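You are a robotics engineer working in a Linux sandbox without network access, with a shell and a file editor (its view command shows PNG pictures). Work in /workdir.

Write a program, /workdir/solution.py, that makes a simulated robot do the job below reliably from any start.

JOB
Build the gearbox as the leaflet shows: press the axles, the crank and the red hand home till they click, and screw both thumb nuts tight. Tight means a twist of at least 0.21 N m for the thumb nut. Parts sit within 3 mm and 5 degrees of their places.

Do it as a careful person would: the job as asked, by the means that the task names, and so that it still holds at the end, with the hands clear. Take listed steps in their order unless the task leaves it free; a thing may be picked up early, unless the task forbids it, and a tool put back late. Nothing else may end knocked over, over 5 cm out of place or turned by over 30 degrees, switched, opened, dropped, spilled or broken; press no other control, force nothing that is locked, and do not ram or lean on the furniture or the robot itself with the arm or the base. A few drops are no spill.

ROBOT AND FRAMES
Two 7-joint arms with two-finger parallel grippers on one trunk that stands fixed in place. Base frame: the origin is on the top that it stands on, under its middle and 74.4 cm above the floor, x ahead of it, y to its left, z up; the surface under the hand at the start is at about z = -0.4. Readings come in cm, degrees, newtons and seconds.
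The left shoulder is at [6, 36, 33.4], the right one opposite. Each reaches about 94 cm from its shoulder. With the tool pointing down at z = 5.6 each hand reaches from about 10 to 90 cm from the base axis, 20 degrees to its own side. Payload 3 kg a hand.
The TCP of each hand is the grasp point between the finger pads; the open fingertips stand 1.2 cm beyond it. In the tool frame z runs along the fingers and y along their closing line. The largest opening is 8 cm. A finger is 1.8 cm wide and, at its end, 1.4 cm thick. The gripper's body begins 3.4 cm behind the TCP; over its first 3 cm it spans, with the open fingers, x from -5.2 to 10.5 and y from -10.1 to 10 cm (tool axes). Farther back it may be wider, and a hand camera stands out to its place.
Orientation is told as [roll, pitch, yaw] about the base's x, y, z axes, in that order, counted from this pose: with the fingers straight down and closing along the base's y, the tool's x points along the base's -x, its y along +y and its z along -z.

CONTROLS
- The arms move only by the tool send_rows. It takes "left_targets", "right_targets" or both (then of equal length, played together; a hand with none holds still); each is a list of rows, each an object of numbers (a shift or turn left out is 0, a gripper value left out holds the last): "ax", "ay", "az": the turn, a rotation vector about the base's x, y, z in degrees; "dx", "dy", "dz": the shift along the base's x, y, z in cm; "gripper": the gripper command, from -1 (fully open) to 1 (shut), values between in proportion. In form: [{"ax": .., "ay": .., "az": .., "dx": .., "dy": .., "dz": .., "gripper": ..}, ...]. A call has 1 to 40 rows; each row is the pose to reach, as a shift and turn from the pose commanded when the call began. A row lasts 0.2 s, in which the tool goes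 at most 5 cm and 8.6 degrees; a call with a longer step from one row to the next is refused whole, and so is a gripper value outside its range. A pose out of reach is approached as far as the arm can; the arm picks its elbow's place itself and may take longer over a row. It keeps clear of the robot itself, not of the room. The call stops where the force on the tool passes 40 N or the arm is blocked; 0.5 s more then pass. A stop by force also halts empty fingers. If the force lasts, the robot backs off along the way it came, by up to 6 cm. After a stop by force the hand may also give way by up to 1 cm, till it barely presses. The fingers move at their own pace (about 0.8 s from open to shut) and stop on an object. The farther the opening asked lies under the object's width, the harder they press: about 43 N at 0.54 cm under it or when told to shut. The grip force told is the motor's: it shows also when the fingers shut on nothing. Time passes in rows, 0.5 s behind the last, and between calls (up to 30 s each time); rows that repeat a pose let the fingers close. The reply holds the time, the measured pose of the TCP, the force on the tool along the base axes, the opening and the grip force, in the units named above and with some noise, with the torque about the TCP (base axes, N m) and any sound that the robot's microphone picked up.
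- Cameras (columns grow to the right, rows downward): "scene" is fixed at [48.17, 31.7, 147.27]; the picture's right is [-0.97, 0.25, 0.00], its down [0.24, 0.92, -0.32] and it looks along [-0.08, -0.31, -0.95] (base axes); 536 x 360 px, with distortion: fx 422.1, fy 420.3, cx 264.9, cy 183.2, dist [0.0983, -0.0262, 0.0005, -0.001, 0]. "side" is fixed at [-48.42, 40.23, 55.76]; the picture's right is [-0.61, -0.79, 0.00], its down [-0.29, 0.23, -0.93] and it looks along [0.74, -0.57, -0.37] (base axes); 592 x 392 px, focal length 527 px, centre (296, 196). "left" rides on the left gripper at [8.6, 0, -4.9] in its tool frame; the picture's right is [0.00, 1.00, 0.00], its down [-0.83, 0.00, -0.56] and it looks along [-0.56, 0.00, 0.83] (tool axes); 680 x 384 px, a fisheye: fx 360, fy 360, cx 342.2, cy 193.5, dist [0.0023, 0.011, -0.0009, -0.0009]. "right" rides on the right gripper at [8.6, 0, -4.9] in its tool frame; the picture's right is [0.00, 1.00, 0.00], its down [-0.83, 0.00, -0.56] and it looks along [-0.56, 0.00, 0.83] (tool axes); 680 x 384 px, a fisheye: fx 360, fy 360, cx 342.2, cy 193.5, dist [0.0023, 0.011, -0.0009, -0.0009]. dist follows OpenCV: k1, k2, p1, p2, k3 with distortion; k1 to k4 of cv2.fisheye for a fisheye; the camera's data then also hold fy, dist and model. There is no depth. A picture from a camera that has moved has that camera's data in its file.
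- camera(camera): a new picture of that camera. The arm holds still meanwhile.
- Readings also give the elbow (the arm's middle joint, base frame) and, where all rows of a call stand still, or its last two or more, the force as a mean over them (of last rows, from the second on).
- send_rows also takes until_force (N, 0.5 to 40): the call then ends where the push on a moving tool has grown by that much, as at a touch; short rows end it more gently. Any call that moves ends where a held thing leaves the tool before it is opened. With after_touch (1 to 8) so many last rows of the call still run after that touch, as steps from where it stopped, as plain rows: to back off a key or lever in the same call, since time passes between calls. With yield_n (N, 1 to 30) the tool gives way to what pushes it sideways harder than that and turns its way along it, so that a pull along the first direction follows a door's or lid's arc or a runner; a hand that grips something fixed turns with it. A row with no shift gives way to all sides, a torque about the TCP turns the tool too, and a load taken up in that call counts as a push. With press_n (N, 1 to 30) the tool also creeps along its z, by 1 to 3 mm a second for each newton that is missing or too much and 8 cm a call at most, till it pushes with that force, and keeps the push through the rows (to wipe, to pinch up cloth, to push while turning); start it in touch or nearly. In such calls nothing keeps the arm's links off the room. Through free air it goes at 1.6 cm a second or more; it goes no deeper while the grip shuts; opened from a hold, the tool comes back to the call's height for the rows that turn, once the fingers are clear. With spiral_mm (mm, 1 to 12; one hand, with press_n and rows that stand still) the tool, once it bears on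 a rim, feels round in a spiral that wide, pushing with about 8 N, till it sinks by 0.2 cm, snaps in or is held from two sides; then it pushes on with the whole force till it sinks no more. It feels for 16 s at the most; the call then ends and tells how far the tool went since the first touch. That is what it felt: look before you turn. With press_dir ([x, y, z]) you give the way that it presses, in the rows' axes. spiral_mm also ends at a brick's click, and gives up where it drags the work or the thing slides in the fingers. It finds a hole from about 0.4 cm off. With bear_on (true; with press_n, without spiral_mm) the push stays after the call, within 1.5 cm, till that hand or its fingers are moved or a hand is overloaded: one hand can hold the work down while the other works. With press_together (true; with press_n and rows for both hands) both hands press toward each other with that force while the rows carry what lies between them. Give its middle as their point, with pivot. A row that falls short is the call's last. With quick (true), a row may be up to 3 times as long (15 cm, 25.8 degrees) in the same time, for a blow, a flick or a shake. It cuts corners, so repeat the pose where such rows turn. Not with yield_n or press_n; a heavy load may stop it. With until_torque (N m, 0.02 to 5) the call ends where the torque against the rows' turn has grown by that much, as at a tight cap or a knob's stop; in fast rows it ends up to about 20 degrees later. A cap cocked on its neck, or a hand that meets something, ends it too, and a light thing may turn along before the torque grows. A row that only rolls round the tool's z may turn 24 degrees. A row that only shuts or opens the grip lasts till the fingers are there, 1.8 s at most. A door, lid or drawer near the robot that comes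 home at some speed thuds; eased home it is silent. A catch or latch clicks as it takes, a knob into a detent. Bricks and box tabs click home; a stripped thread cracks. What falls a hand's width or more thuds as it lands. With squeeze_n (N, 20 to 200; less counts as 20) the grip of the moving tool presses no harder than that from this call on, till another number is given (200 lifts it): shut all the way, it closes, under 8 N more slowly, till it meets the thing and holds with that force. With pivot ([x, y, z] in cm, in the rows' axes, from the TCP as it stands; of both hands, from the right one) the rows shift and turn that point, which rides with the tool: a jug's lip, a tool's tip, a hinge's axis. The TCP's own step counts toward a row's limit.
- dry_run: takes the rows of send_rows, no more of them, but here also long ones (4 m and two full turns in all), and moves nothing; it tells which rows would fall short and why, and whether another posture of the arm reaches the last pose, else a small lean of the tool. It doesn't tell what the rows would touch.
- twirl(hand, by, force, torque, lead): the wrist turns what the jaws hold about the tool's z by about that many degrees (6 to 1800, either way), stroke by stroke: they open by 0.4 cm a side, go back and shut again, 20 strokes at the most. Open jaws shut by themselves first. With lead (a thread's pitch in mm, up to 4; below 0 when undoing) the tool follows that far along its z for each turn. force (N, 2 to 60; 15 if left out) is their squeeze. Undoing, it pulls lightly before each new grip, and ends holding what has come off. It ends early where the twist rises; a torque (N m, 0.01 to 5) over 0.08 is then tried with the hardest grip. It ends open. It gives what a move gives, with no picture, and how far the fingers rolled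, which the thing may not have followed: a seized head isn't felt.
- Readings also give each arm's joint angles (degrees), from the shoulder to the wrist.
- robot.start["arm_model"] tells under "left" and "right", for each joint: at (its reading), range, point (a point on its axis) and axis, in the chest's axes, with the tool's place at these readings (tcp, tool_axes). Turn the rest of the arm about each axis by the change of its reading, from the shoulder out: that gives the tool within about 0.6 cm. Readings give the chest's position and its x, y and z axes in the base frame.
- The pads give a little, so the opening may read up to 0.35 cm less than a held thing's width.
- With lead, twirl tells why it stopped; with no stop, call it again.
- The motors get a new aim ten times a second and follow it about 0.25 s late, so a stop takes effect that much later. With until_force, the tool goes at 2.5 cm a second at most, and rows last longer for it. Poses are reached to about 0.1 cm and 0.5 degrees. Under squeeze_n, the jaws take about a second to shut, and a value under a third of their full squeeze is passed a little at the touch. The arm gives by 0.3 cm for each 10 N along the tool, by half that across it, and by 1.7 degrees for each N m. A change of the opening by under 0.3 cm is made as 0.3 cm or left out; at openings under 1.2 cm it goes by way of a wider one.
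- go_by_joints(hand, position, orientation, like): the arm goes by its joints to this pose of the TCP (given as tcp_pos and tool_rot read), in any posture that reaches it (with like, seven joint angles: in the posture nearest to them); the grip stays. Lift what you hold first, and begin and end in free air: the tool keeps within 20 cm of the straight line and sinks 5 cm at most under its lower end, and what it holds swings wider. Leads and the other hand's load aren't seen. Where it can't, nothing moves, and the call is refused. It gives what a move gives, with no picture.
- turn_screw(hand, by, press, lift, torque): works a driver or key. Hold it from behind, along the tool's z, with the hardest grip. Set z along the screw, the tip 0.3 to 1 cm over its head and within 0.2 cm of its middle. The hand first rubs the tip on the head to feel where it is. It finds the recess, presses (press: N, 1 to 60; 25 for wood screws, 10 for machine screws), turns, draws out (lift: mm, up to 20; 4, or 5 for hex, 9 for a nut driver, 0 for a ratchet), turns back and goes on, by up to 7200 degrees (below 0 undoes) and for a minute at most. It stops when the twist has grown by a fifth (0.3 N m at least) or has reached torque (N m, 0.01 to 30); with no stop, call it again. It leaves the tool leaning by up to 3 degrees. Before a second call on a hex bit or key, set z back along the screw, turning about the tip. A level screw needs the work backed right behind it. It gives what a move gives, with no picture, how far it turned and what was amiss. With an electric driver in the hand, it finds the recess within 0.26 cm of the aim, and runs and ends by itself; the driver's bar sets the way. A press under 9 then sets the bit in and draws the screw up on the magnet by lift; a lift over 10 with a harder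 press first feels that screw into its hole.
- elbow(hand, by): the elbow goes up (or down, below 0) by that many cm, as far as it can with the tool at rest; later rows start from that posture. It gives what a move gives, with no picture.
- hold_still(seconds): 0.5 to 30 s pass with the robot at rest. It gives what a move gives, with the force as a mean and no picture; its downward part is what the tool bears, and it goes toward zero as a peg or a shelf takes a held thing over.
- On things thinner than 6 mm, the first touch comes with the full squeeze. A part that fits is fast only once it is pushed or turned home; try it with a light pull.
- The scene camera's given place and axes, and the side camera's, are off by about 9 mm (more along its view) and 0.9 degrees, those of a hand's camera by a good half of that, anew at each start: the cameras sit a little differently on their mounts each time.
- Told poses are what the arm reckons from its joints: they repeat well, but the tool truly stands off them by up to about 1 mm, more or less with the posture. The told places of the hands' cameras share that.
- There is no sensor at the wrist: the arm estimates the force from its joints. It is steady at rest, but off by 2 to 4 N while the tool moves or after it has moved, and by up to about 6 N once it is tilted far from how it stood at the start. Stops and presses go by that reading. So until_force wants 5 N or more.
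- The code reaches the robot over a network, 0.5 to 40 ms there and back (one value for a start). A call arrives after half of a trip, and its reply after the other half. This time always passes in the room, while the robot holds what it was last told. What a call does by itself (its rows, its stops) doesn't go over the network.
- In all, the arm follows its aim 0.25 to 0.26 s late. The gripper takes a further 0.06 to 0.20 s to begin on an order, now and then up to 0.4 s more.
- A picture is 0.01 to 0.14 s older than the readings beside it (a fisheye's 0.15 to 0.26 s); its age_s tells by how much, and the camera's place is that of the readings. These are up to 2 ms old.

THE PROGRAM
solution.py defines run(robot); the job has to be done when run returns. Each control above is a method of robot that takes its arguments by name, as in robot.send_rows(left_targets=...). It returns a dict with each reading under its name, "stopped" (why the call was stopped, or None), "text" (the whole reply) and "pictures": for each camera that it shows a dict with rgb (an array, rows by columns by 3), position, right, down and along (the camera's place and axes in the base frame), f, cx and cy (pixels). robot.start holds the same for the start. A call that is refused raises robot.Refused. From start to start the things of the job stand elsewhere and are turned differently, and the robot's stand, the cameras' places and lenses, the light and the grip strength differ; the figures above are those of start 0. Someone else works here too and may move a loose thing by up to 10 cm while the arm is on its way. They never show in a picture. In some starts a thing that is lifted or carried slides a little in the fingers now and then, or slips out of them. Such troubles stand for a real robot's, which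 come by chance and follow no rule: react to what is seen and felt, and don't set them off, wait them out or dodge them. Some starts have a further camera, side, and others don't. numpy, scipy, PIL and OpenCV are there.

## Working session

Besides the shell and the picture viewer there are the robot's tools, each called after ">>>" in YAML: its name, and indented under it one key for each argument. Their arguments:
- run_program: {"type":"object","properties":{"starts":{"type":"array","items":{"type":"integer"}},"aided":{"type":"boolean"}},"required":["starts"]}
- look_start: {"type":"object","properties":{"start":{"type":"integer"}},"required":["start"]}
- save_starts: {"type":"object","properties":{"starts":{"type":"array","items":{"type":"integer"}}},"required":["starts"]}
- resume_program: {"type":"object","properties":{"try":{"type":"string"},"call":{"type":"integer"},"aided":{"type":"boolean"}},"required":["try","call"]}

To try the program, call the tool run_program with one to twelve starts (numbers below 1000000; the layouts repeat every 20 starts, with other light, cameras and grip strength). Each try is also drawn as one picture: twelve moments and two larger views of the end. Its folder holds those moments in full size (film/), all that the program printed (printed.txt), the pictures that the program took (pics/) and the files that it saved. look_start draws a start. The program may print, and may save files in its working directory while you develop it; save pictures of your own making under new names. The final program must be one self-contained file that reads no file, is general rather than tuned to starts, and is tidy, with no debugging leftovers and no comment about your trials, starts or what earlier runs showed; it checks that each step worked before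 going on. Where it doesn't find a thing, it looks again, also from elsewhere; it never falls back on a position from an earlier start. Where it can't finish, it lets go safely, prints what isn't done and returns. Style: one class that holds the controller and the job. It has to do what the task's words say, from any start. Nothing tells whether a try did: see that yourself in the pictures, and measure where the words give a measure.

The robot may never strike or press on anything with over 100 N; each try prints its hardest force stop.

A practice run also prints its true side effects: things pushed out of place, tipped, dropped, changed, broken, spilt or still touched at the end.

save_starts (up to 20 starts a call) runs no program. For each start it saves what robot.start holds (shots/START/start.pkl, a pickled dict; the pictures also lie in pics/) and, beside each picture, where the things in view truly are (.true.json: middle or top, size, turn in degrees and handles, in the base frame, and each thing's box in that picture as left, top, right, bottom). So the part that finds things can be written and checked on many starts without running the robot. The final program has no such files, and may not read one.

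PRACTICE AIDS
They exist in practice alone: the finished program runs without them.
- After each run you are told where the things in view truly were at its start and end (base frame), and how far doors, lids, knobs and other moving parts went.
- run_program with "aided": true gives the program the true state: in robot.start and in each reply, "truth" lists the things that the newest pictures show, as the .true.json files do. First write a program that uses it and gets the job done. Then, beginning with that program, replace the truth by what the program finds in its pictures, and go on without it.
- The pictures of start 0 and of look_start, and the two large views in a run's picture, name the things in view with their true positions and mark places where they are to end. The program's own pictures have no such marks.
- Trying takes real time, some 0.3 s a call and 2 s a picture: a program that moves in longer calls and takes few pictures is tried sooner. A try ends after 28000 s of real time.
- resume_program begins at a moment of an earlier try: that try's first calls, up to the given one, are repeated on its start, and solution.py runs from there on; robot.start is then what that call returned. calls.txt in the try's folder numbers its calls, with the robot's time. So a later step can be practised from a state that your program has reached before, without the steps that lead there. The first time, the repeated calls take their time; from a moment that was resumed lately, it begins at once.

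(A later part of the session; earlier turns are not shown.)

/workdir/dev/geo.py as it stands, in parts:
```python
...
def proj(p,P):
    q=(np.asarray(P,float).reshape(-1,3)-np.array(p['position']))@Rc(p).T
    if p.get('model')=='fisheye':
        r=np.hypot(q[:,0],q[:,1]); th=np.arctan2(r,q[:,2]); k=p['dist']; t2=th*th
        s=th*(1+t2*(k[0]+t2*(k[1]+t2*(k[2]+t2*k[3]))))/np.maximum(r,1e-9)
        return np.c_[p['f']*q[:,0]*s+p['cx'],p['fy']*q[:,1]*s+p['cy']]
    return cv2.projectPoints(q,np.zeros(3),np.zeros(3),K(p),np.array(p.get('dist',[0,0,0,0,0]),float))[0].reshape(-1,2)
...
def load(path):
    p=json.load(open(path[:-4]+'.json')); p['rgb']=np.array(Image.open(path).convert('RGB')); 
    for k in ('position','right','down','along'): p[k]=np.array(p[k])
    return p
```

View /workdir/v/a.png

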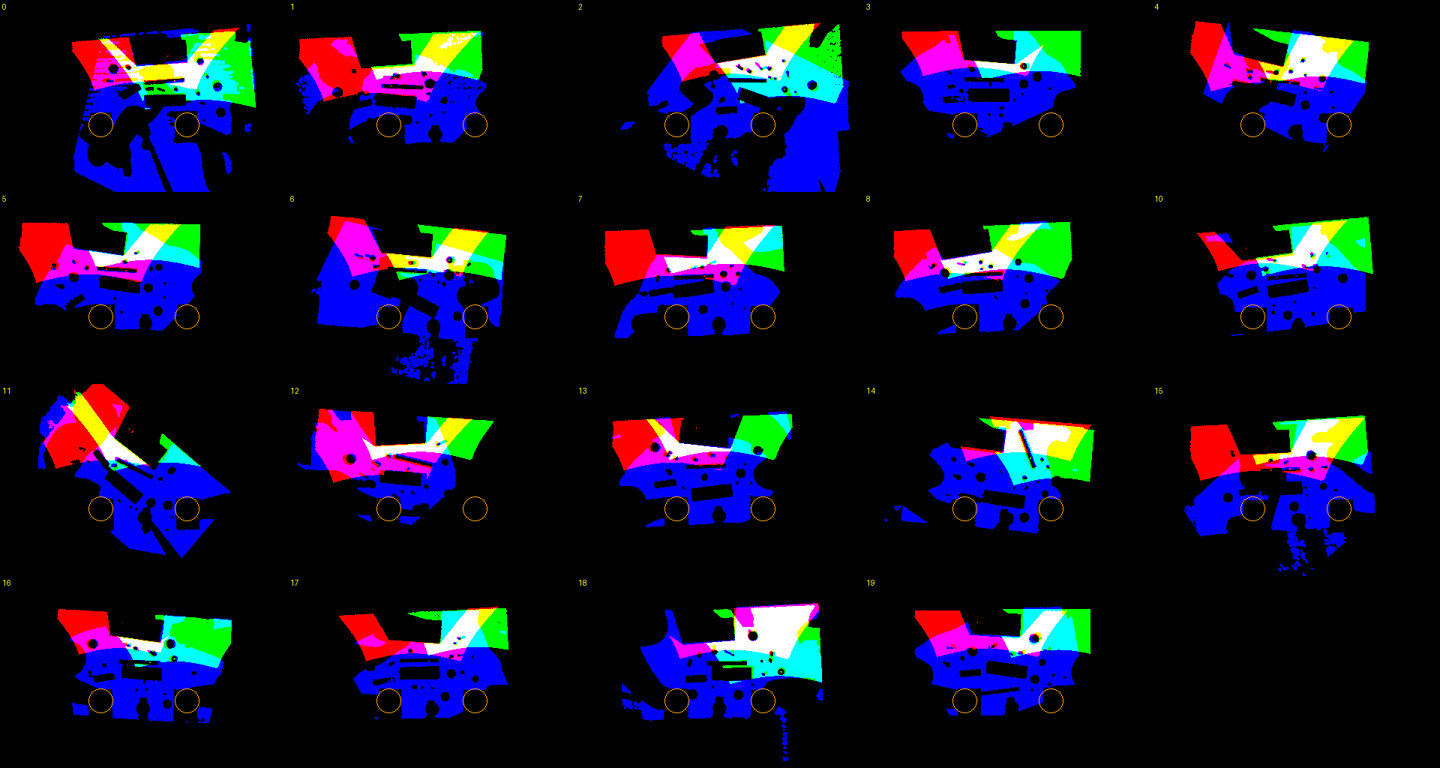

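```bash
cd /workdir; python3 - <<'E'
import sys; sys.path.insert(0,'dev')
from geo import *
from PIL import ImageDraw
W=Image.new('RGB',(1608,720)); n=0
for s,c in [(0,'side'),(0,'scene'),(14,'scene'),(11,'scene'),(12,'scene'),(7,'scene')]:
    p=load(f'shots/{s}/pics/000_{c}.png')
    im=Image.fromarray(p['rgb']); d=ImageDraw.Draw(im)
    def L(P,col): q=proj(p,P); d.line([tuple(x) for x in q],fill=col)
    L([[-0.21*(z-12),0,z] for z in range(12,70,5)],'red')
    W.paste(im,((n%3)*536,(n//3)*360)); n+=1
W.resize((1206,540)).save('v/a.png')
E
```

```text
(no output)
```

View /workdir/v/a.png

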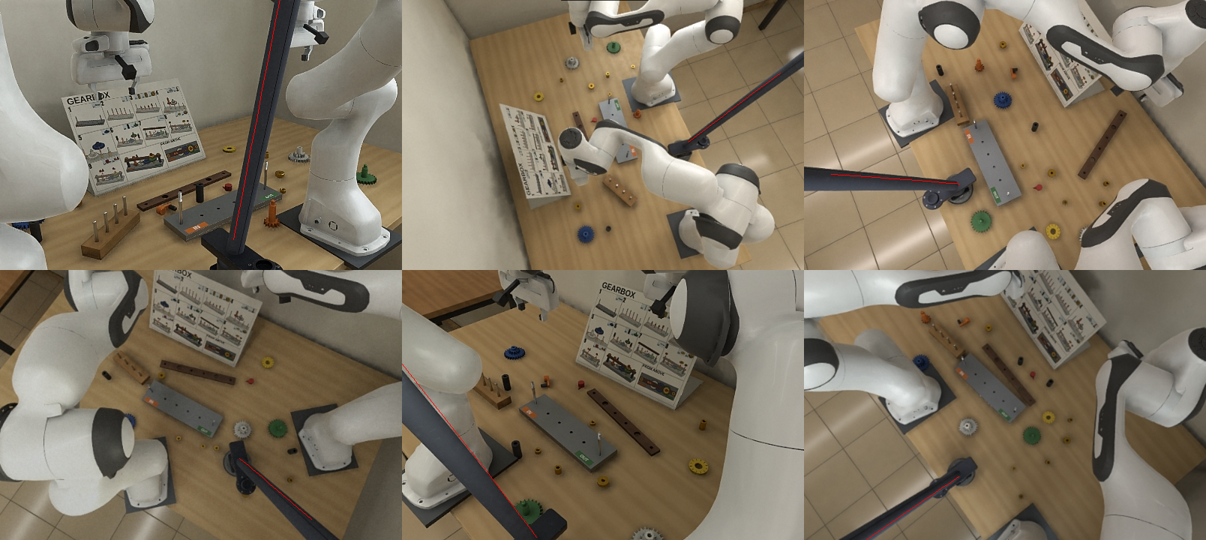

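```bash
cd /workdir; mkdir -p src; cat > src/10_head.py <<'E'
"""Builds the gearbox of the leaflet with two arms and their hand cameras.

Lengths are in cm, angles in degrees and forces in N. Places are in the robot's base frame,
and a pose is a 4 x 4 matrix.
"""
from itertools import product
from types import SimpleNamespace

import cv2
import numpy as np
from scipy.optimize import least_squares, minimize
from scipy.sparse.csgraph import dijkstra
from scipy.spatial import ConvexHull
from scipy.spatial.transform import Rotation


class GearboxBuilder:
    """The controller (kinematics, collision checks, moves, vision) and the assembly job."""

    # ------------------------------------------------------------------ the robot
    HANDS = ("left", "right")
    SIDE = {"left": 1, "right": -1}
    DOWN = np.diag([-1.0, 1.0, -1.0, 1.0])
    # Modified Denavit-Hartenberg rows: length, sine of the twist, offset.
    LINKS = ((0, 0, 0), (0, -1, 0), (0, 1, 31.6), (8.25, 1, 0), (-8.25, -1, 38.4), (0, 1, 0), (8.8, 1, 0))
    TOOL_LENGTH = 20.7
    JOINT_SIGN = {"left": np.array([-1, 1, -1, -1, -1, -1, -1]), "right": np.array([1, 1, 1, -1, 1, -1, 1])}
    JOINT_ZERO = np.array([0, 0, 0, 0, 0, 180, 0])
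    # Balls that cover an arm: link, centre in the link's frame, radius.
    ARM = np.array([
        (0, -1, 0, -28.4, 9.5), (0, -7, 0, -29, 9), (1, 0, -7.5, 0, 6), (1, 0, -3, -6, 5.5), (1, 0, 0, -12, 6),
        (1, 0, 0, -18, 7.5), (2, 0, 0, 0, 6), (2, 0, 0, 7.5, 6), (2, 0, -7, 3, 6), (2, 0, -12, 0, 6),
        (2, 0, -17, 0, 6), (3, 0, 0, -10, 6), (3, 0, 0, -6, 5), (3, 8, 6, 0, 5.5), (3, 8, 0, 0, 5.5),
        (4, -8, 9.5, 0, 6), (4, 0, 0, 6, 5.5), (4, -8, 6, 0, 5.5), (4, -8.25, 16.4, 0, 6), (5, 0, 7.5, 0, 5.5),
        (5, 0, 4, -17, 4), (6, 0, 0, 0, 5), (6, 8.8, -1, 0, 4.8), (6, 8.8, 3.5, 0, 5.2), (7, 0, 0, 7, 4.8)])
    # Balls that cover the gripper's body and its camera, in the tool frame.
    PALM = np.array(
        [(0, y, -5.7, 2.3) for y in range(-8, 9, 2)] + [(0, y, -9.5, 3.0) for y in (-7.4, -3.7, 0, 3.7, 7.4)]
        + [(x, y, -4.4, 1.0) for x in (-1, 1) for y in (-9.2, 9.2)]
        + [(0, -6.5, -13, 2.8), (0, 6.5, -13, 2.8), (9.3, 0, -6.0, 2.3), (5.5, 0, -7.5, 1.5), (-4.0, 0, -7.2, 2.4)])
    MAST = np.array(
        [(0, 0, 1, 6.2), (0, 0, 5, 6.0)] + [(x, y, 11.2, 2.2) for x in (3.5, 6.8) for y in (-1.5, 1.5)]
        + [(-4.5, 0, 11.5, 3.5), (-9.5, 0, 12, 4.5)] + [(-0.21 * z, 0, 12 + z, 3.0) for z in range(0, 90, 4)])
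    FINGERTIP = 1.2
    MOUNT = np.array([8.56, 0.0, -4.93])
E
cat > src/30_kin.py <<'E'

    # ================================================================== geometry
    @staticmethod
    def pose(at=(0, 0, 0), yaw=0.0, pitch=0.0, roll=0.0):
        matrix = np.eye(4)
        matrix[:3, :3] = Rotation.from_euler("xyz", (roll, pitch, yaw), degrees=True).as_matrix()
        matrix[:3, 3] = at
        return matrix

    @staticmethod
    def shifted(pose, by):
        moved = pose.copy()
        moved[:3, 3] += by
        return moved

    @classmethod
    def raised(cls, pose, by):
        return cls.shifted(pose, (0, 0, by))

    @staticmethod
    def apply(pose, points):
        return np.asarray(points, float) @ pose[:3, :3].T + pose[:3, 3]

    @staticmethod
    def heading(vector):
        return float(np.degrees(np.arctan2(vector[1], vector[0])))

    @staticmethod
    def toward(angle):
        return np.array([np.cos(np.radians(angle)), np.sin(np.radians(angle)), 0.0])

    @staticmethod
    def wrap(angle, period=360.0):
        return (angle + period / 2) % period - period / 2

    @staticmethod
    def apart(first, second):
        """Distance of two places as seen from above."""
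        return float(np.hypot(first[0] - second[0], first[1] - second[1]))

    # ================================================================== kinematics
    def frames(self, hand, joints):
        """Frames of the shoulder, the seven links and the tool, for each row of joint readings."""
        angles = np.radians(np.atleast_2d(joints) * self.JOINT_SIGN[hand] + self.JOINT_ZERO)
        chain = [np.tile(self.shifted(np.eye(4), self.shoulder[hand]), (len(angles), 1, 1))]
        for angle, (length, twist, offset) in zip(angles.T, self.LINKS):
            flat = 1 - abs(twist)
            turn = np.tile(np.eye(4), (len(angles), 1, 1))
            turn[:, 0, 0] = turn[:, 1, 1] = np.cos(angle)
            turn[:, 1, 0], turn[:, 0, 1], turn[:, 2, 3] = np.sin(angle), -np.sin(angle), offset
            link = np.array([[1, 0, 0, length], [0, flat, -twist, 0], [0, twist, flat, 0], [0, 0, 0, 1]])
            chain.append(chain[-1] @ link @ turn)
        chain.append(chain[-1] @ self.raised(np.diag([-1.0, -1, 1, 1]), self.TOOL_LENGTH))
        return np.stack(chain, 1)

    def postures(self, hand, tool):
        """All postures for a tool pose, by branch and by the swing of the wrist about the tool's axis.

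        Returns their joint readings (NaN where there is none) and their swings; 0 is the plain posture.
        """
        upper, bend, fore, crook = self.LINKS[2][2], self.LINKS[3][0], self.LINKS[4][2], self.LINKS[6][0]
        axis = tool[:3, 2]
        line = tool[:3, 3] - self.TOOL_LENGTH * axis - self.shoulder[hand]
        plain = np.cross(axis, (-line[1], line[0], 0))
        plain /= np.linalg.norm(plain)
        swing = np.radians(np.arange(-180, 180, 5))[:, None]
        x6 = np.cos(swing) * plain + np.sin(swing) * np.cross(axis, plain)
        wrist = line - crook * x6
        first, second = np.hypot(upper, bend), np.hypot(fore, bend)

        def dot(a, b):
            return (a * b).sum(-1, keepdims=True)

        found = []
        with np.errstate(invalid="ignore"):
            q4 = (np.arccos((first ** 2 + second ** 2 - dot(wrist, wrist)) / (2 * first * second))
                  - np.pi - np.arctan2(bend, upper) - np.arctan2(bend, fore))
            across = upper * np.sin(q4) + bend * np.cos(q4) - bend
            along = upper * np.cos(q4) - bend * np.sin(q4) + fore
            out, up = dot(wrist, x6), -dot(wrist, axis)
            q7 = np.arctan2(dot(x6, tool[:3, 1]), -dot(x6, tool[:3, 0]))
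            for flip, mirror in product((1, -1), repeat=2):
                q6 = (np.arctan2(out, up) + flip * np.arccos(along / np.hypot(out, up))) % (2 * np.pi)
                y4, x5 = np.sin(q6) * x6 - np.cos(q6) * axis, np.cos(q6) * x6 + np.sin(q6) * axis
                x4 = (wrist - along * y4) / across
                q5 = np.arctan2(-dot(x5, np.cross(x4, y4)), dot(x5, x4))
                x3, z3 = np.cos(q4) * x4 - np.sin(q4) * y4, np.sin(q4) * x4 + np.cos(q4) * y4
                q1, q2 = np.arctan2(mirror * z3[:, 1:2], mirror * z3[:, :1]), mirror * np.arccos(z3[:, 2:])
                y2 = np.hstack([-np.sin(q1), np.cos(q1), 0 * q1])
                q3 = np.arctan2(dot(x3, y2), dot(x3, np.cross(y2, z3)))
                found.append(np.hstack([q1, q2, q3, q4, q5, q6, q7]))
        joints = (np.degrees(np.vstack(found)) - self.JOINT_ZERO) * self.JOINT_SIGN[hand]
        middle = self.limits[hand][6].mean()
        joints[:, 6] = middle + self.wrap(joints[:, 6] - middle)
        return joints, np.tile(np.degrees(swing[:, 0]), 4)

    def slack(self, hand, joints):
        """How far each joint is from its nearer end."""
        return np.minimum(joints - self.limits[hand][:, 0], self.limits[hand][:, 1] - joints)

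    def joints(self, hand):
        return np.array(self.state[f"{hand}_joint angles"], float)

    def tool(self, hand):
        return self.pose(self.state[f"{hand}_tcp_pos"], *self.state[f"{hand}_tool_rot"][::-1]) @ self.DOWN

    def opening(self, hand):
        return float(self.state[f"{hand}_opening"])

    def force(self, hand):
        return np.array(self.state[f"{hand}_ft_force"], float)

    def other(self, hand):
        return self.HANDS[hand == self.HANDS[0]]

    # ================================================================== collision checks
    def tool_balls(self, tools, opening, load=()):
        """Balls over the gripper, its fingers and its load, for each tool pose."""
        finger = np.array([(-0.3, 0.7, 0.45, 0.75), (0.3, 0.7, 0.45, 0.75), (0, 1.0, -0.7, 1.0), (0, 1.7, -2.4, 1.2)])
        finger[:, 1] += opening / 2
        local = np.vstack([self.PALM, finger, finger * (1, -1, 1, 1), np.reshape(load, (-1, 4))])
        centres = np.einsum("nij,bj->nbi", tools[:, :3, :3], local[:, :3]) + tools[:, None, :3, 3]
        return centres, local[:, 3]

    def arm_balls(self, frames):
        links = frames[:, self.ARM[:, 0].astype(int)]
        return np.einsum("nbij,bj->nbi", links[..., :3, :3], self.ARM[:, 1:4]) + links[..., :3, 3], self.ARM[:, 4]

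    def robot_balls(self, hand, joints):
        """Rows of centre and radius that cover an arm and its gripper in one posture."""
        frames = self.frames(hand, joints)
        return np.vstack([np.c_[centres[0], radii]
                          for centres, radii in (self.arm_balls(frames), self.tool_balls(frames[:, -1], 8.0))])

    @staticmethod
    def ball_gap(centres, radii, others, other_radii):
        offsets = centres[:, :, None] - others[..., None, :, :]
        return (np.sqrt(np.einsum("...i,...i", offsets, offsets)) - radii[:, None] - other_radii).min((1, 2))

    def room_gap(self, centres, radii, blocks):
        """Least distance of each set of balls from the table, the walls and the things on the table."""
        gaps = np.minimum(centres[..., 2] - self.table + 0.15,
                          -(centres[..., :2] @ self.walls[:, :2].T + self.walls[:, 2]).max(-1))
        if len(blocks):
            x, y, yaw, half_length, half_width, rounding, top = blocks.T
            low = centres[..., 2] - radii < top.max() + 4
            spots = centres[low][:, None]
            dx, dy = spots[..., 0] - x, spots[..., 1] - y
            cos, sin = np.cos(np.radians(yaw)), np.sin(np.radians(yaw))
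            beside = np.hypot(np.maximum(np.abs(dx * cos + dy * sin) - half_length, 0),
                              np.maximum(np.abs(dy * cos - dx * sin) - half_width, 0)) - rounding
            nearest = np.hypot(np.maximum(beside, 0), np.maximum(spots[..., 2] - top, 0)).min(1)
            gaps[low] = np.minimum(gaps[low], nearest)
        return (gaps - radii).min(1)

    def clearance(self, hand, joints, scene, opening, load=()):
        """Room to spare in each posture: below zero something would be touched."""
        frames = self.frames(hand, joints)
        arm, arm_radii = self.arm_balls(frames)
        tool, tool_radii = self.tool_balls(frames[:, -1], opening, load)
        link = self.ARM[:, 0]
        trunk, outer, wrist = link <= 2, link >= 3, link >= 5
        fixed = scene.balls[:, :3], scene.balls[:, 3]
        return np.min([
            self.room_gap(tool, tool_radii, scene.blocks) - 0.2,
            self.room_gap(arm[:, outer], arm_radii[outer], scene.blocks) - 1.5,
            self.ball_gap(tool, tool_radii, arm[:, trunk], arm_radii[trunk]) - 1.6,
            self.ball_gap(arm[:, wrist], arm_radii[wrist], arm[:, trunk], arm_radii[trunk]) - 2.0,
            self.ball_gap(tool, tool_radii, *fixed) - 1.2,
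            self.ball_gap(arm[:, outer], arm_radii[outer], *fixed) - 2.5], 0)

    def scene(self, hand, parked=False, without=()):
        """What one arm has to keep clear of, with the other arm where it is or as if it were parked."""
        other = self.other(hand)
        posture = self.rest_posture(other) if parked else self.joints(other)
        return SimpleNamespace(balls=np.vstack([self.MAST, self.robot_balls(other, posture)]),
                               blocks=self.blocks(without))

    def widen_room(self, places):
        """The room is convex, so everything between places known to be free is free too."""
        points = np.vstack([self.free, places])
        hull = ConvexHull(points)
        self.free = points[hull.vertices]
        self.walls = hull.equations - (0, 0, 2.0)

    # ================================================================== planning
    @staticmethod
    def rest_posture(hand):
        return np.array([0.0, -35, 0, 118, 0, 97, 0])

    def stations(self, hand, ways, scene, opening):
        """Rates short tool paths (lists of poses); returns the feasible ones, each with its best posture."""
        rated = []
        for way in ways:
            if self.room_gap(*self.tool_balls(np.array(way), opening), scene.blocks).min() < 0.2:
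                continue
            solved = [self.postures(hand, pose) for pose in way]
            joints, swing = np.array([each for each, _ in solved]), solved[0][1]
            slack = np.nan_to_num(self.slack(hand, joints), nan=-1).min(0)
            usable = np.flatnonzero((slack.min(1) > 1.5) & (np.nan_to_num(joints[..., 3]).min(0) > 38))
            if not len(usable):
                continue
            joints, swing, slack = joints[:, usable], np.abs(swing[usable]), slack[usable]
            strain = (np.minimum(swing / 20, 2.5) + np.abs(joints[0, :, 2]) / 120
                      + np.maximum(1 - slack / (12, 12, 12, 5, 12, 8, 25), 0).sum(1)
                      + np.maximum(65 - joints[..., 3].min(0), 0) / 20)
            for batch in np.split(np.argsort(strain), [1]):
                if not len(batch):
                    break
                room = self.clearance(hand, joints[:, batch].reshape(-1, 7), scene, opening)
                room = room.reshape(len(way), -1).min(0)
                cost = np.where(room > 0, strain[batch] + 1.5 * np.maximum(1 - room, 0), np.inf)
                if np.isfinite(cost.min()):
                    best = joints[0, batch[cost.argmin()]]
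                    detour = np.abs(best - self.joints(hand)).max() / 600
                    rated.append(SimpleNamespace(hand=hand, way=way, joints=best, cost=cost.min() + detour))
                    break
        return sorted(rated, key=lambda station: station.cost)

    def route(self, hand, goal, load):
        """Postures that lead to the goal by straight joint moves without touching anything, or None."""
        start, scene, opening = self.joints(hand), self.scene(hand), self.opening(hand)
        nodes = [start, goal]
        for end in (start, goal):
            tool = self.frames(hand, end)[0, -1]
            facing = self.heading(tool[:3, 3] - self.shoulder[hand])
            for (lean, fold), spin in product(((-8, 140), (-5, 115), (-30, 140), (20, 105)), (start[6], goal[6])):
                nodes.append([-self.SIDE[hand] * facing, lean, 0, fold, 0, 180 - lean - fold, spin])
            for out, up in product((-10, 0, 6, 12), (0, 7, 14)):
                near = self.postures(hand, self.shifted(tool, self.toward(facing) * out + (0, 0, up)))[0]
                near = near[np.nan_to_num(self.slack(hand, near)).min(1) > 2]
                if len(near) and (out or up):
                    nodes.append(near[np.abs(near - end).sum(1).argmin()])
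        mix = self.random.random((120, 1))
        nodes = np.vstack([nodes, start + mix * (goal - start) + self.random.normal(0, 22, (120, 7))])
        room = self.clearance(hand, nodes, scene, opening, load)
        keep = (room > 1.0) & (self.slack(hand, nodes).min(1) > 2) & (nodes[:, 3] > 35)
        keep[:2] = True
        nodes, room = nodes[keep], room[keep]
        length = np.linalg.norm((nodes[:, None] - nodes) * (1, 1, 0.7, 0.8, 0.4, 0.4, 0.2), axis=2) + 15
        length[:, 2:] += 10 * np.maximum(3 - room[2:], 0)
        cleared = set()
        for _ in range(400):
            before = dijkstra(length, indices=0, return_predecessors=True)[1]
            if before[1] < 0:
                break
            path = [1]
            while path[0]:
                path.insert(0, before[path[0]])
            for a, b in zip(path, path[1:]):
                if (a, b) not in cleared:
                    share = np.linspace(0, 1, int(length[a, b] / 2))
                    wanted = np.minimum(np.minimum(room[a] + 2 * share, room[b] + 2 * (1 - share)) - 0.4, 1.5)
                    between = nodes[a] + share[:, None] * (nodes[b] - nodes[a])
                    if (self.clearance(hand, between, scene, opening, load) < wanted).any():
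                        length[a, b] = 0
                        break
                    cleared.add((a, b))
            else:
                return nodes[path[1:]]
        return None

    # ================================================================== moves
    def call(self, control, **arguments):
        """Runs one of the robot's controls and keeps its readings."""
        self.state = getattr(self.robot, control)(**arguments)
        return self.state

    def travel(self, hand, goal, load=()):
        """Takes an arm to a posture through free air; tells whether it got there."""
        if np.abs(goal - self.joints(hand)).max() < 0.3:
            return True
        route = self.route(hand, goal, load)
        if route is None:
            return False
        for posture in route:
            tool = self.frames(hand, posture)[0, -1]
            turn = Rotation.from_matrix((tool @ self.DOWN)[:3, :3]).as_euler("xyz", degrees=True)
            try:
                self.call("go_by_joints", hand=hand, position=tool[:3, 3].tolist(), orientation=turn.tolist(),
                          like=posture.tolist())
            except self.robot.Refused:
                return False
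            if self.state["stopped"] or np.linalg.norm(self.tool(hand)[:3, 3] - tool[:3, 3]) > 1:
                return False
        return True

    def park(self, hand):
        if np.abs(self.joints(hand) - self.rest_posture(hand))[:6].max() < 5:
            return True
        return self.travel(hand, np.r_[self.rest_posture(hand)[:6], self.joints(hand)[6].clip(-150, 60)])

    def rows(self, hand, goal, step, turn_step=8.0, rest=0):
        """Rows that lead the tool in a straight line from where it is to a pose."""
        now = self.tool(hand)
        shift = goal[:3, 3] - now[:3, 3]
        turn = Rotation.from_matrix(goal[:3, :3] @ now[:3, :3].T).as_rotvec(degrees=True)
        count = int(np.clip(np.ceil(max(np.linalg.norm(shift) / step, np.linalg.norm(turn) / turn_step)), 1, 40 - rest))
        shares = np.r_[np.arange(1, count + 1) / count, np.ones(rest)]
        return [dict(zip(("dx", "dy", "dz", "ax", "ay", "az"), (share * np.r_[shift, turn]).tolist()))
                for share in shares]

    def move(self, hand, goal, step=2.5, turn_step=8.0, rest=0, **options):
        """Moves the tool straight to a pose; tells whether it got there."""
        self.call("send_rows", **{f"{hand}_targets": self.rows(hand, goal, step, turn_step, rest)}, **options)
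        return not self.state["stopped"] and np.linalg.norm(self.tool(hand)[:3, 3] - goal[:3, 3]) < 0.35

    def grip(self, hand, opening, **options):
        command = float(np.clip(1 - opening / 4, -1, 1))
        self.call("send_rows", **{f"{hand}_targets": [{"gripper": command}]}, **options)
        return self.opening(hand)
E
cat > dev/collect.py <<'E'

    def __init__(self, robot):
        self.robot = robot
        self.state = robot.start
        self.random = np.random.default_rng(0)
        model = robot.start["arm_model"]
        self.shoulder = {h: np.add(robot.start["chest position"], model[h]["point"][0]) for h in self.HANDS}
        self.limits = {h: np.array(model[h]["range"]) for h in self.HANDS}
        self.table = -0.5
        self.free = np.array([(-35, -44), (-35, 44), (15, -49), (15, 49),(45,-45),(45,45)], float)
        T=robot.start['truth']
        self.T=T
        self.widen_room([np.add(t['centre'][:2],d) for t in T for d in ((0,20),(0,-20),(18,0))])
        self.high=True
    def blocks(self, without=()):
        c=self.T[0]['centre']
        return np.array([(75,c[1],0,8,30,0,27),(30,0,0,25,90,0,10.5)],float)
    def go(self,h,pose):
        st=self.stations(h,[[pose]],self.scene(h),8)
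        t=time.time()
        ok=bool(st) and st[0].cost<3.5 and self.travel(h,st[0].joints)
        print(h,pose[:3,3].round(),st and (st[0].joints.round(),round(st[0].cost,1)),ok,self.state['time'],round(time.time()-t,1))
        if ok:
            p=self.robot.camera(camera=h)['pictures'][h]; self.views.append((self.tag,h,p,self.tool(h),self.joints('left'),self.joints('right')))
        return ok
import time,pickle
def run(robot):
    g=GearboxBuilder(robot); g.views=[]
    for h in g.HANDS: print(g.park(h))
    c=np.array(g.T[0]['centre']); c[2]=1.5
    for h in g.HANDS:
        g.tag='survey'
        for az,r,pitch in ((-72,37,30),(-40,36,34),(-40,44,5),(-3,44,5),(-3,36,34),(35,36,34),(35,44,5),(70,36,34)):
            az*=g.SIDE[h]; p=g.shoulder[h]+g.toward(az)*r; p[2]=33
            g.go(h,g.pose(p,az,pitch)@g.DOWN)
        g.tag='calib'
        az=g.heading(c-g.shoulder[h]); r=g.apart(c,g.shoulder[h])
        t=c+g.toward(az)*(np.clip(r,30,66)-r)
        for yaw,z,pitch in ((100,14,0),(45,22,0),(0,14,0),(0,15,30),(-60,22,0),(-120,14,0),(-180,18,0)):
            p=t.copy(); p[2]=z; yaw=az+yaw*g.SIDE[h]
            p-=g.toward(yaw)*((z-14)*0.4-pitch*0.12)
            g.go(h,g.pose(p,yaw,pitch)@g.DOWN)
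        g.park(h)
    pickle.dump((robot.start,g.views),open('views.pkl','wb'))
    print(' '*3000)
E
cat src/10_head.py src/30_kin.py dev/collect.py > solution.py
```

```text
(no output)
```

>>> run_program:
  starts: [3]
  aided: true

```text
start 3: the program ran to its end; ended at 55 s after 49 calls; force stops 0; side effects: none; picture: runs/009_start3/film.png
truly, at the start (base frame, cm): gearbox base middle [30.6, 15.5, 5.4], turned -90.0 degrees; short brass collar middle [27.1, -5.3, 0.5], turned 91.0 degrees; short brass collar middle [31.8, -12.1, 0.5], turned -19.0 degrees; medium brass collar middle [15.0, 15.3, 1.0], turned 174.0 degrees; tall brass collar middle [35.9, -34.9, 1.6], turned -66.0 degrees; input pinion middle [52.6, 29.9, 3.4], turned -142.0 degrees; double gear middle [40.0, -13.2, 2.1], turned 19.0 degrees; double gear middle [7.1, 52.0, 1.6], turned -153.0 degrees; output gear middle [46.1, -24.4, 2.6], turned 13.0 degrees; pillar sleeve middle [48.9, 46.9, 2.6], turned 0.0 degrees; pillar sleeve middle [38.9, 13.7, 2.6], turned -69.0 degrees; wooden bridge middle [43.9, 19.5, 0.5], turned -91.0 degrees; scale ring middle [54.8, -12.8, 0.4], turned 128.0 degrees; steel axle middle [27.1, 50.5, 4.3], turned -177.0 degrees; steel axle middle [27.2, 46.5, 4.3], turned -177.0 degrees; steel axle middle [27.4, 42.5, 4.3], turned -177.0 degrees
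truly, at the end (base frame, cm): gearbox base middle [30.6, 15.5, 5.4], turned -90.0 degrees; short brass collar middle [27.1, -5.3, 0.5], turned 91.0 degrees; short brass collar middle [31.8, -12.1, 0.5], turned -19.0 degrees; medium brass collar middle [15.0, 15.3, 1.0], turned 174.0 degrees; tall brass collar middle [35.9, -34.9, 1.6], turned -66.0 degrees; input pinion middle [52.6, 29.9, 3.4], turned -142.0 degrees; double gear middle [40.0, -13.2, 2.1], turned 19.0 degrees; double gear middle [7.1, 52.0, 1.6], turned -153.0 degrees; output gear middle [46.1, -24.4, 2.6], turned 13.0 degrees; pillar sleeve middle [48.9, 46.9, 2.6], turned 0.0 degrees; pillar sleeve middle [38.9, 13.7, 2.6], turned -69.0 degrees; wooden bridge middle [43.9, 19.5, 0.5], turned -91.0 degrees; scale ring middle [54.8, -12.8, 0.4], turned 128.0 degrees; steel axle middle [27.1, 50.5, 4.3], turned -177.0 degrees; steel axle middle [27.2, 46.5, 4.3], turned -177.0 degrees; steel axle middle [27.4, 42.5, 4.3], turned -177.0 degrees
```

```bash
cd /workdir; d=$(ls -d runs/* | tail -1); ls $d; cut -c1-150 $d/printed.txt
```

```text
calls.txt
film
film.png
pics
printed.txt
solution.py
views.pkl
True
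True
left [17.  1. 33.] (array([ 72., -11.,  -0., 129.,  -0.,  92.,   0.]), np.float64(0.1)) True 6.4 2.0
left [34. 13. 33.] (array([ 40., -10.,   0., 128.,   0.,  96.,   0.]), np.float64(0.1)) True 8.1 1.2
left [40.  8. 33.] (array([ 40., -15.,   0., 135.,   0.,  66.,   0.]), np.float64(0.1)) True 9.6 0.9
left [50. 34. 33.] (array([  3., -15.,   0., 135.,   0.,  66.,   0.]), np.float64(0.1)) True 11.4 1.4
left [42. 34. 33.] (array([  3., -10.,   0., 128.,   0.,  96.,   0.]), np.float64(0.1)) True 12.9 1.1
left [35. 57. 33.] [] False 12.9 0.0
left [42. 61. 33.] [] False 12.9 0.0
left [18. 70. 33.] [] False 12.9 0.0
left [31. 16. 14.] (array([ 40., -15.,  -0., 170.,  -0.,  25., 100.]), np.float64(0.7)) True 15.9 2.2
left [27. 15. 22.] (array([ 44., -36.,   0., 171.,   0.,  46.,  49.]), np.float64(0.5)) True 17.9 1.4
left [31. 16. 14.] (array([ 40., -15.,  -0., 170.,   0.,  25.,   0.]), np.float64(0.4)) True 19.8 1.3
left [33. 13. 15.] (array([ 40.,   3.,   0., 143.,  -0.,  64.,   0.]), np.float64(0.1)) True 21.5 1.3
left [31. 19. 22.] (array([ 35., -35.,  -0., 170.,   0.,  45., -65.]), np.float64(0.3)) True 23.8 1.7
left [31. 16. 14.] (array([  40.,  -15.,   -0.,  170.,   -0.,   25., -120.]), np.float64(0.4)) True 25.8 1.3
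left [32. 14. 18.] (array([  40.,  -21.,    0.,  167.,    0.,   34., -180.]), np.float64(0.1)) True 28.0 1.4
right [17. -1. 33.] (array([ 72., -11.,  -0., 129.,  -0.,  92.,   0.]), np.float64(0.1)) True 34.1 2.8
right [ 34. -13.  33.] (array([ 40., -10.,   0., 128.,   0.,  96.,   0.]), np.float64(0.1)) True 35.8 1.2
right [40. -8. 33.] (array([ 40., -15.,   0., 135.,   0.,  66.,   0.]), np.float64(0.1)) True 37.3 1.0
right [ 50. -34.  33.] [] False 37.3 0.0
right [ 42. -34.  33.] [] False 37.3 0.0
right [ 35. -57.  33.] [] False 37.3 0.0
right [ 42. -61.  33.] [] False 37.3 0.0
right [ 18. -70.  33.] [] False 37.3 0.0
right [31. 16. 14.] (array([ 64.,  20.,   0., 123.,   0.,  37., 100.]), np.float64(0.4)) True 40.4 2.5
right [28. 14. 22.] (array([ 67.,   8.,   0., 126.,  -0.,  46.,  47.]), np.float64(0.1)) True 42.4 1.4
right [31. 16. 14.] (array([ 64.,  20.,   0., 123.,   0.,  37.,   0.]), np.float64(0.1)) True 44.3 1.3
right [32. 18. 15.] (array([64., 40.,  0., 84.,  0., 86.,  0.]), np.float64(0.1)) True 46.2 1.3
right [32. 13. 22.] (array([ 62.,   9.,   0., 124.,  -0.,  46., -63.]), np.float64(0.1)) True 48.6 1.6
right [31. 16. 14.] (array([  64.,   20.,    0.,  123.,    0.,   37., -120.]), np.float64(0.1)) True 50.6 1.3
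right [31. 17. 18.] (array([  64.,   18.,   -0.,  119.,    0.,   43., -180.]), np.float64(0.1)) True 52.8 1.4
                                                                                                                                                      
```

```bash
cd /workdir; python3 - <<'E'
s=open('dev/collect.py').read()
s=s.replace("""        self.widen_room([np.add(t['centre'][:2],d) for t in T for d in ((0,20),(0,-20),(18,0))])
""","""        for h in self.HANDS: self.wood(robot.start['pictures'][h])
""").replace("""    def blocks(""","""    def wood(self,p):
        L=np.log(cv2.GaussianBlur(p['rgb'].astype('float32'),(0,0),0.8)+4); F=L[...,:2]-L[...,1:]; f=F.reshape(-1,2); m=np.array([.24,.42])
        for r in (.22,.15,.1,.06): m=np.median(f[np.linalg.norm(f-m,axis=1)<r],0)
        w=cv2.erode((np.abs(F-m)<(.06,.1)).all(2).astype('uint8'),np.ones((7,7)))
        v,u=np.nonzero(w[::4,::4]); n=cv2.fisheye.undistortPoints(np.c_[u,v].reshape(-1,1,2)*4.,np.array([[p['f'],0,p['cx']],[0,p['fy'],p['cy']],[0,0,1]]),np.array(p['dist'])).reshape(-1,2)
        d=np.c_[n,np.ones(len(n))]@np.array([p['right'],p['down'],p['along']]); d/=np.linalg.norm(d,axis=1)[:,None]; d=d[d[:,2]<-.45]
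        self.widen_room((p['position']+d*((self.table-p['position'][2])/d[:,2:]))[:,:2])
    def blocks(""").replace("self.views.append","self.wood(p); self.views.append")
s=s.replace("((-72,37,30),(-40,36,34),(-40,44,5),(-3,44,5),(-3,36,34),(35,36,34),(35,44,5),(70,36,34))","((-72,36,36),(-40,34,40),(-40,44,5),(-3,44,5),(-3,34,40),(35,34,40),(35,44,5),(70,34,36))")
open('dev/collect.py','w').write(s)
E
cat src/10_head.py src/30_kin.py dev/collect.py > solution.py
```

```text
(no output)
```

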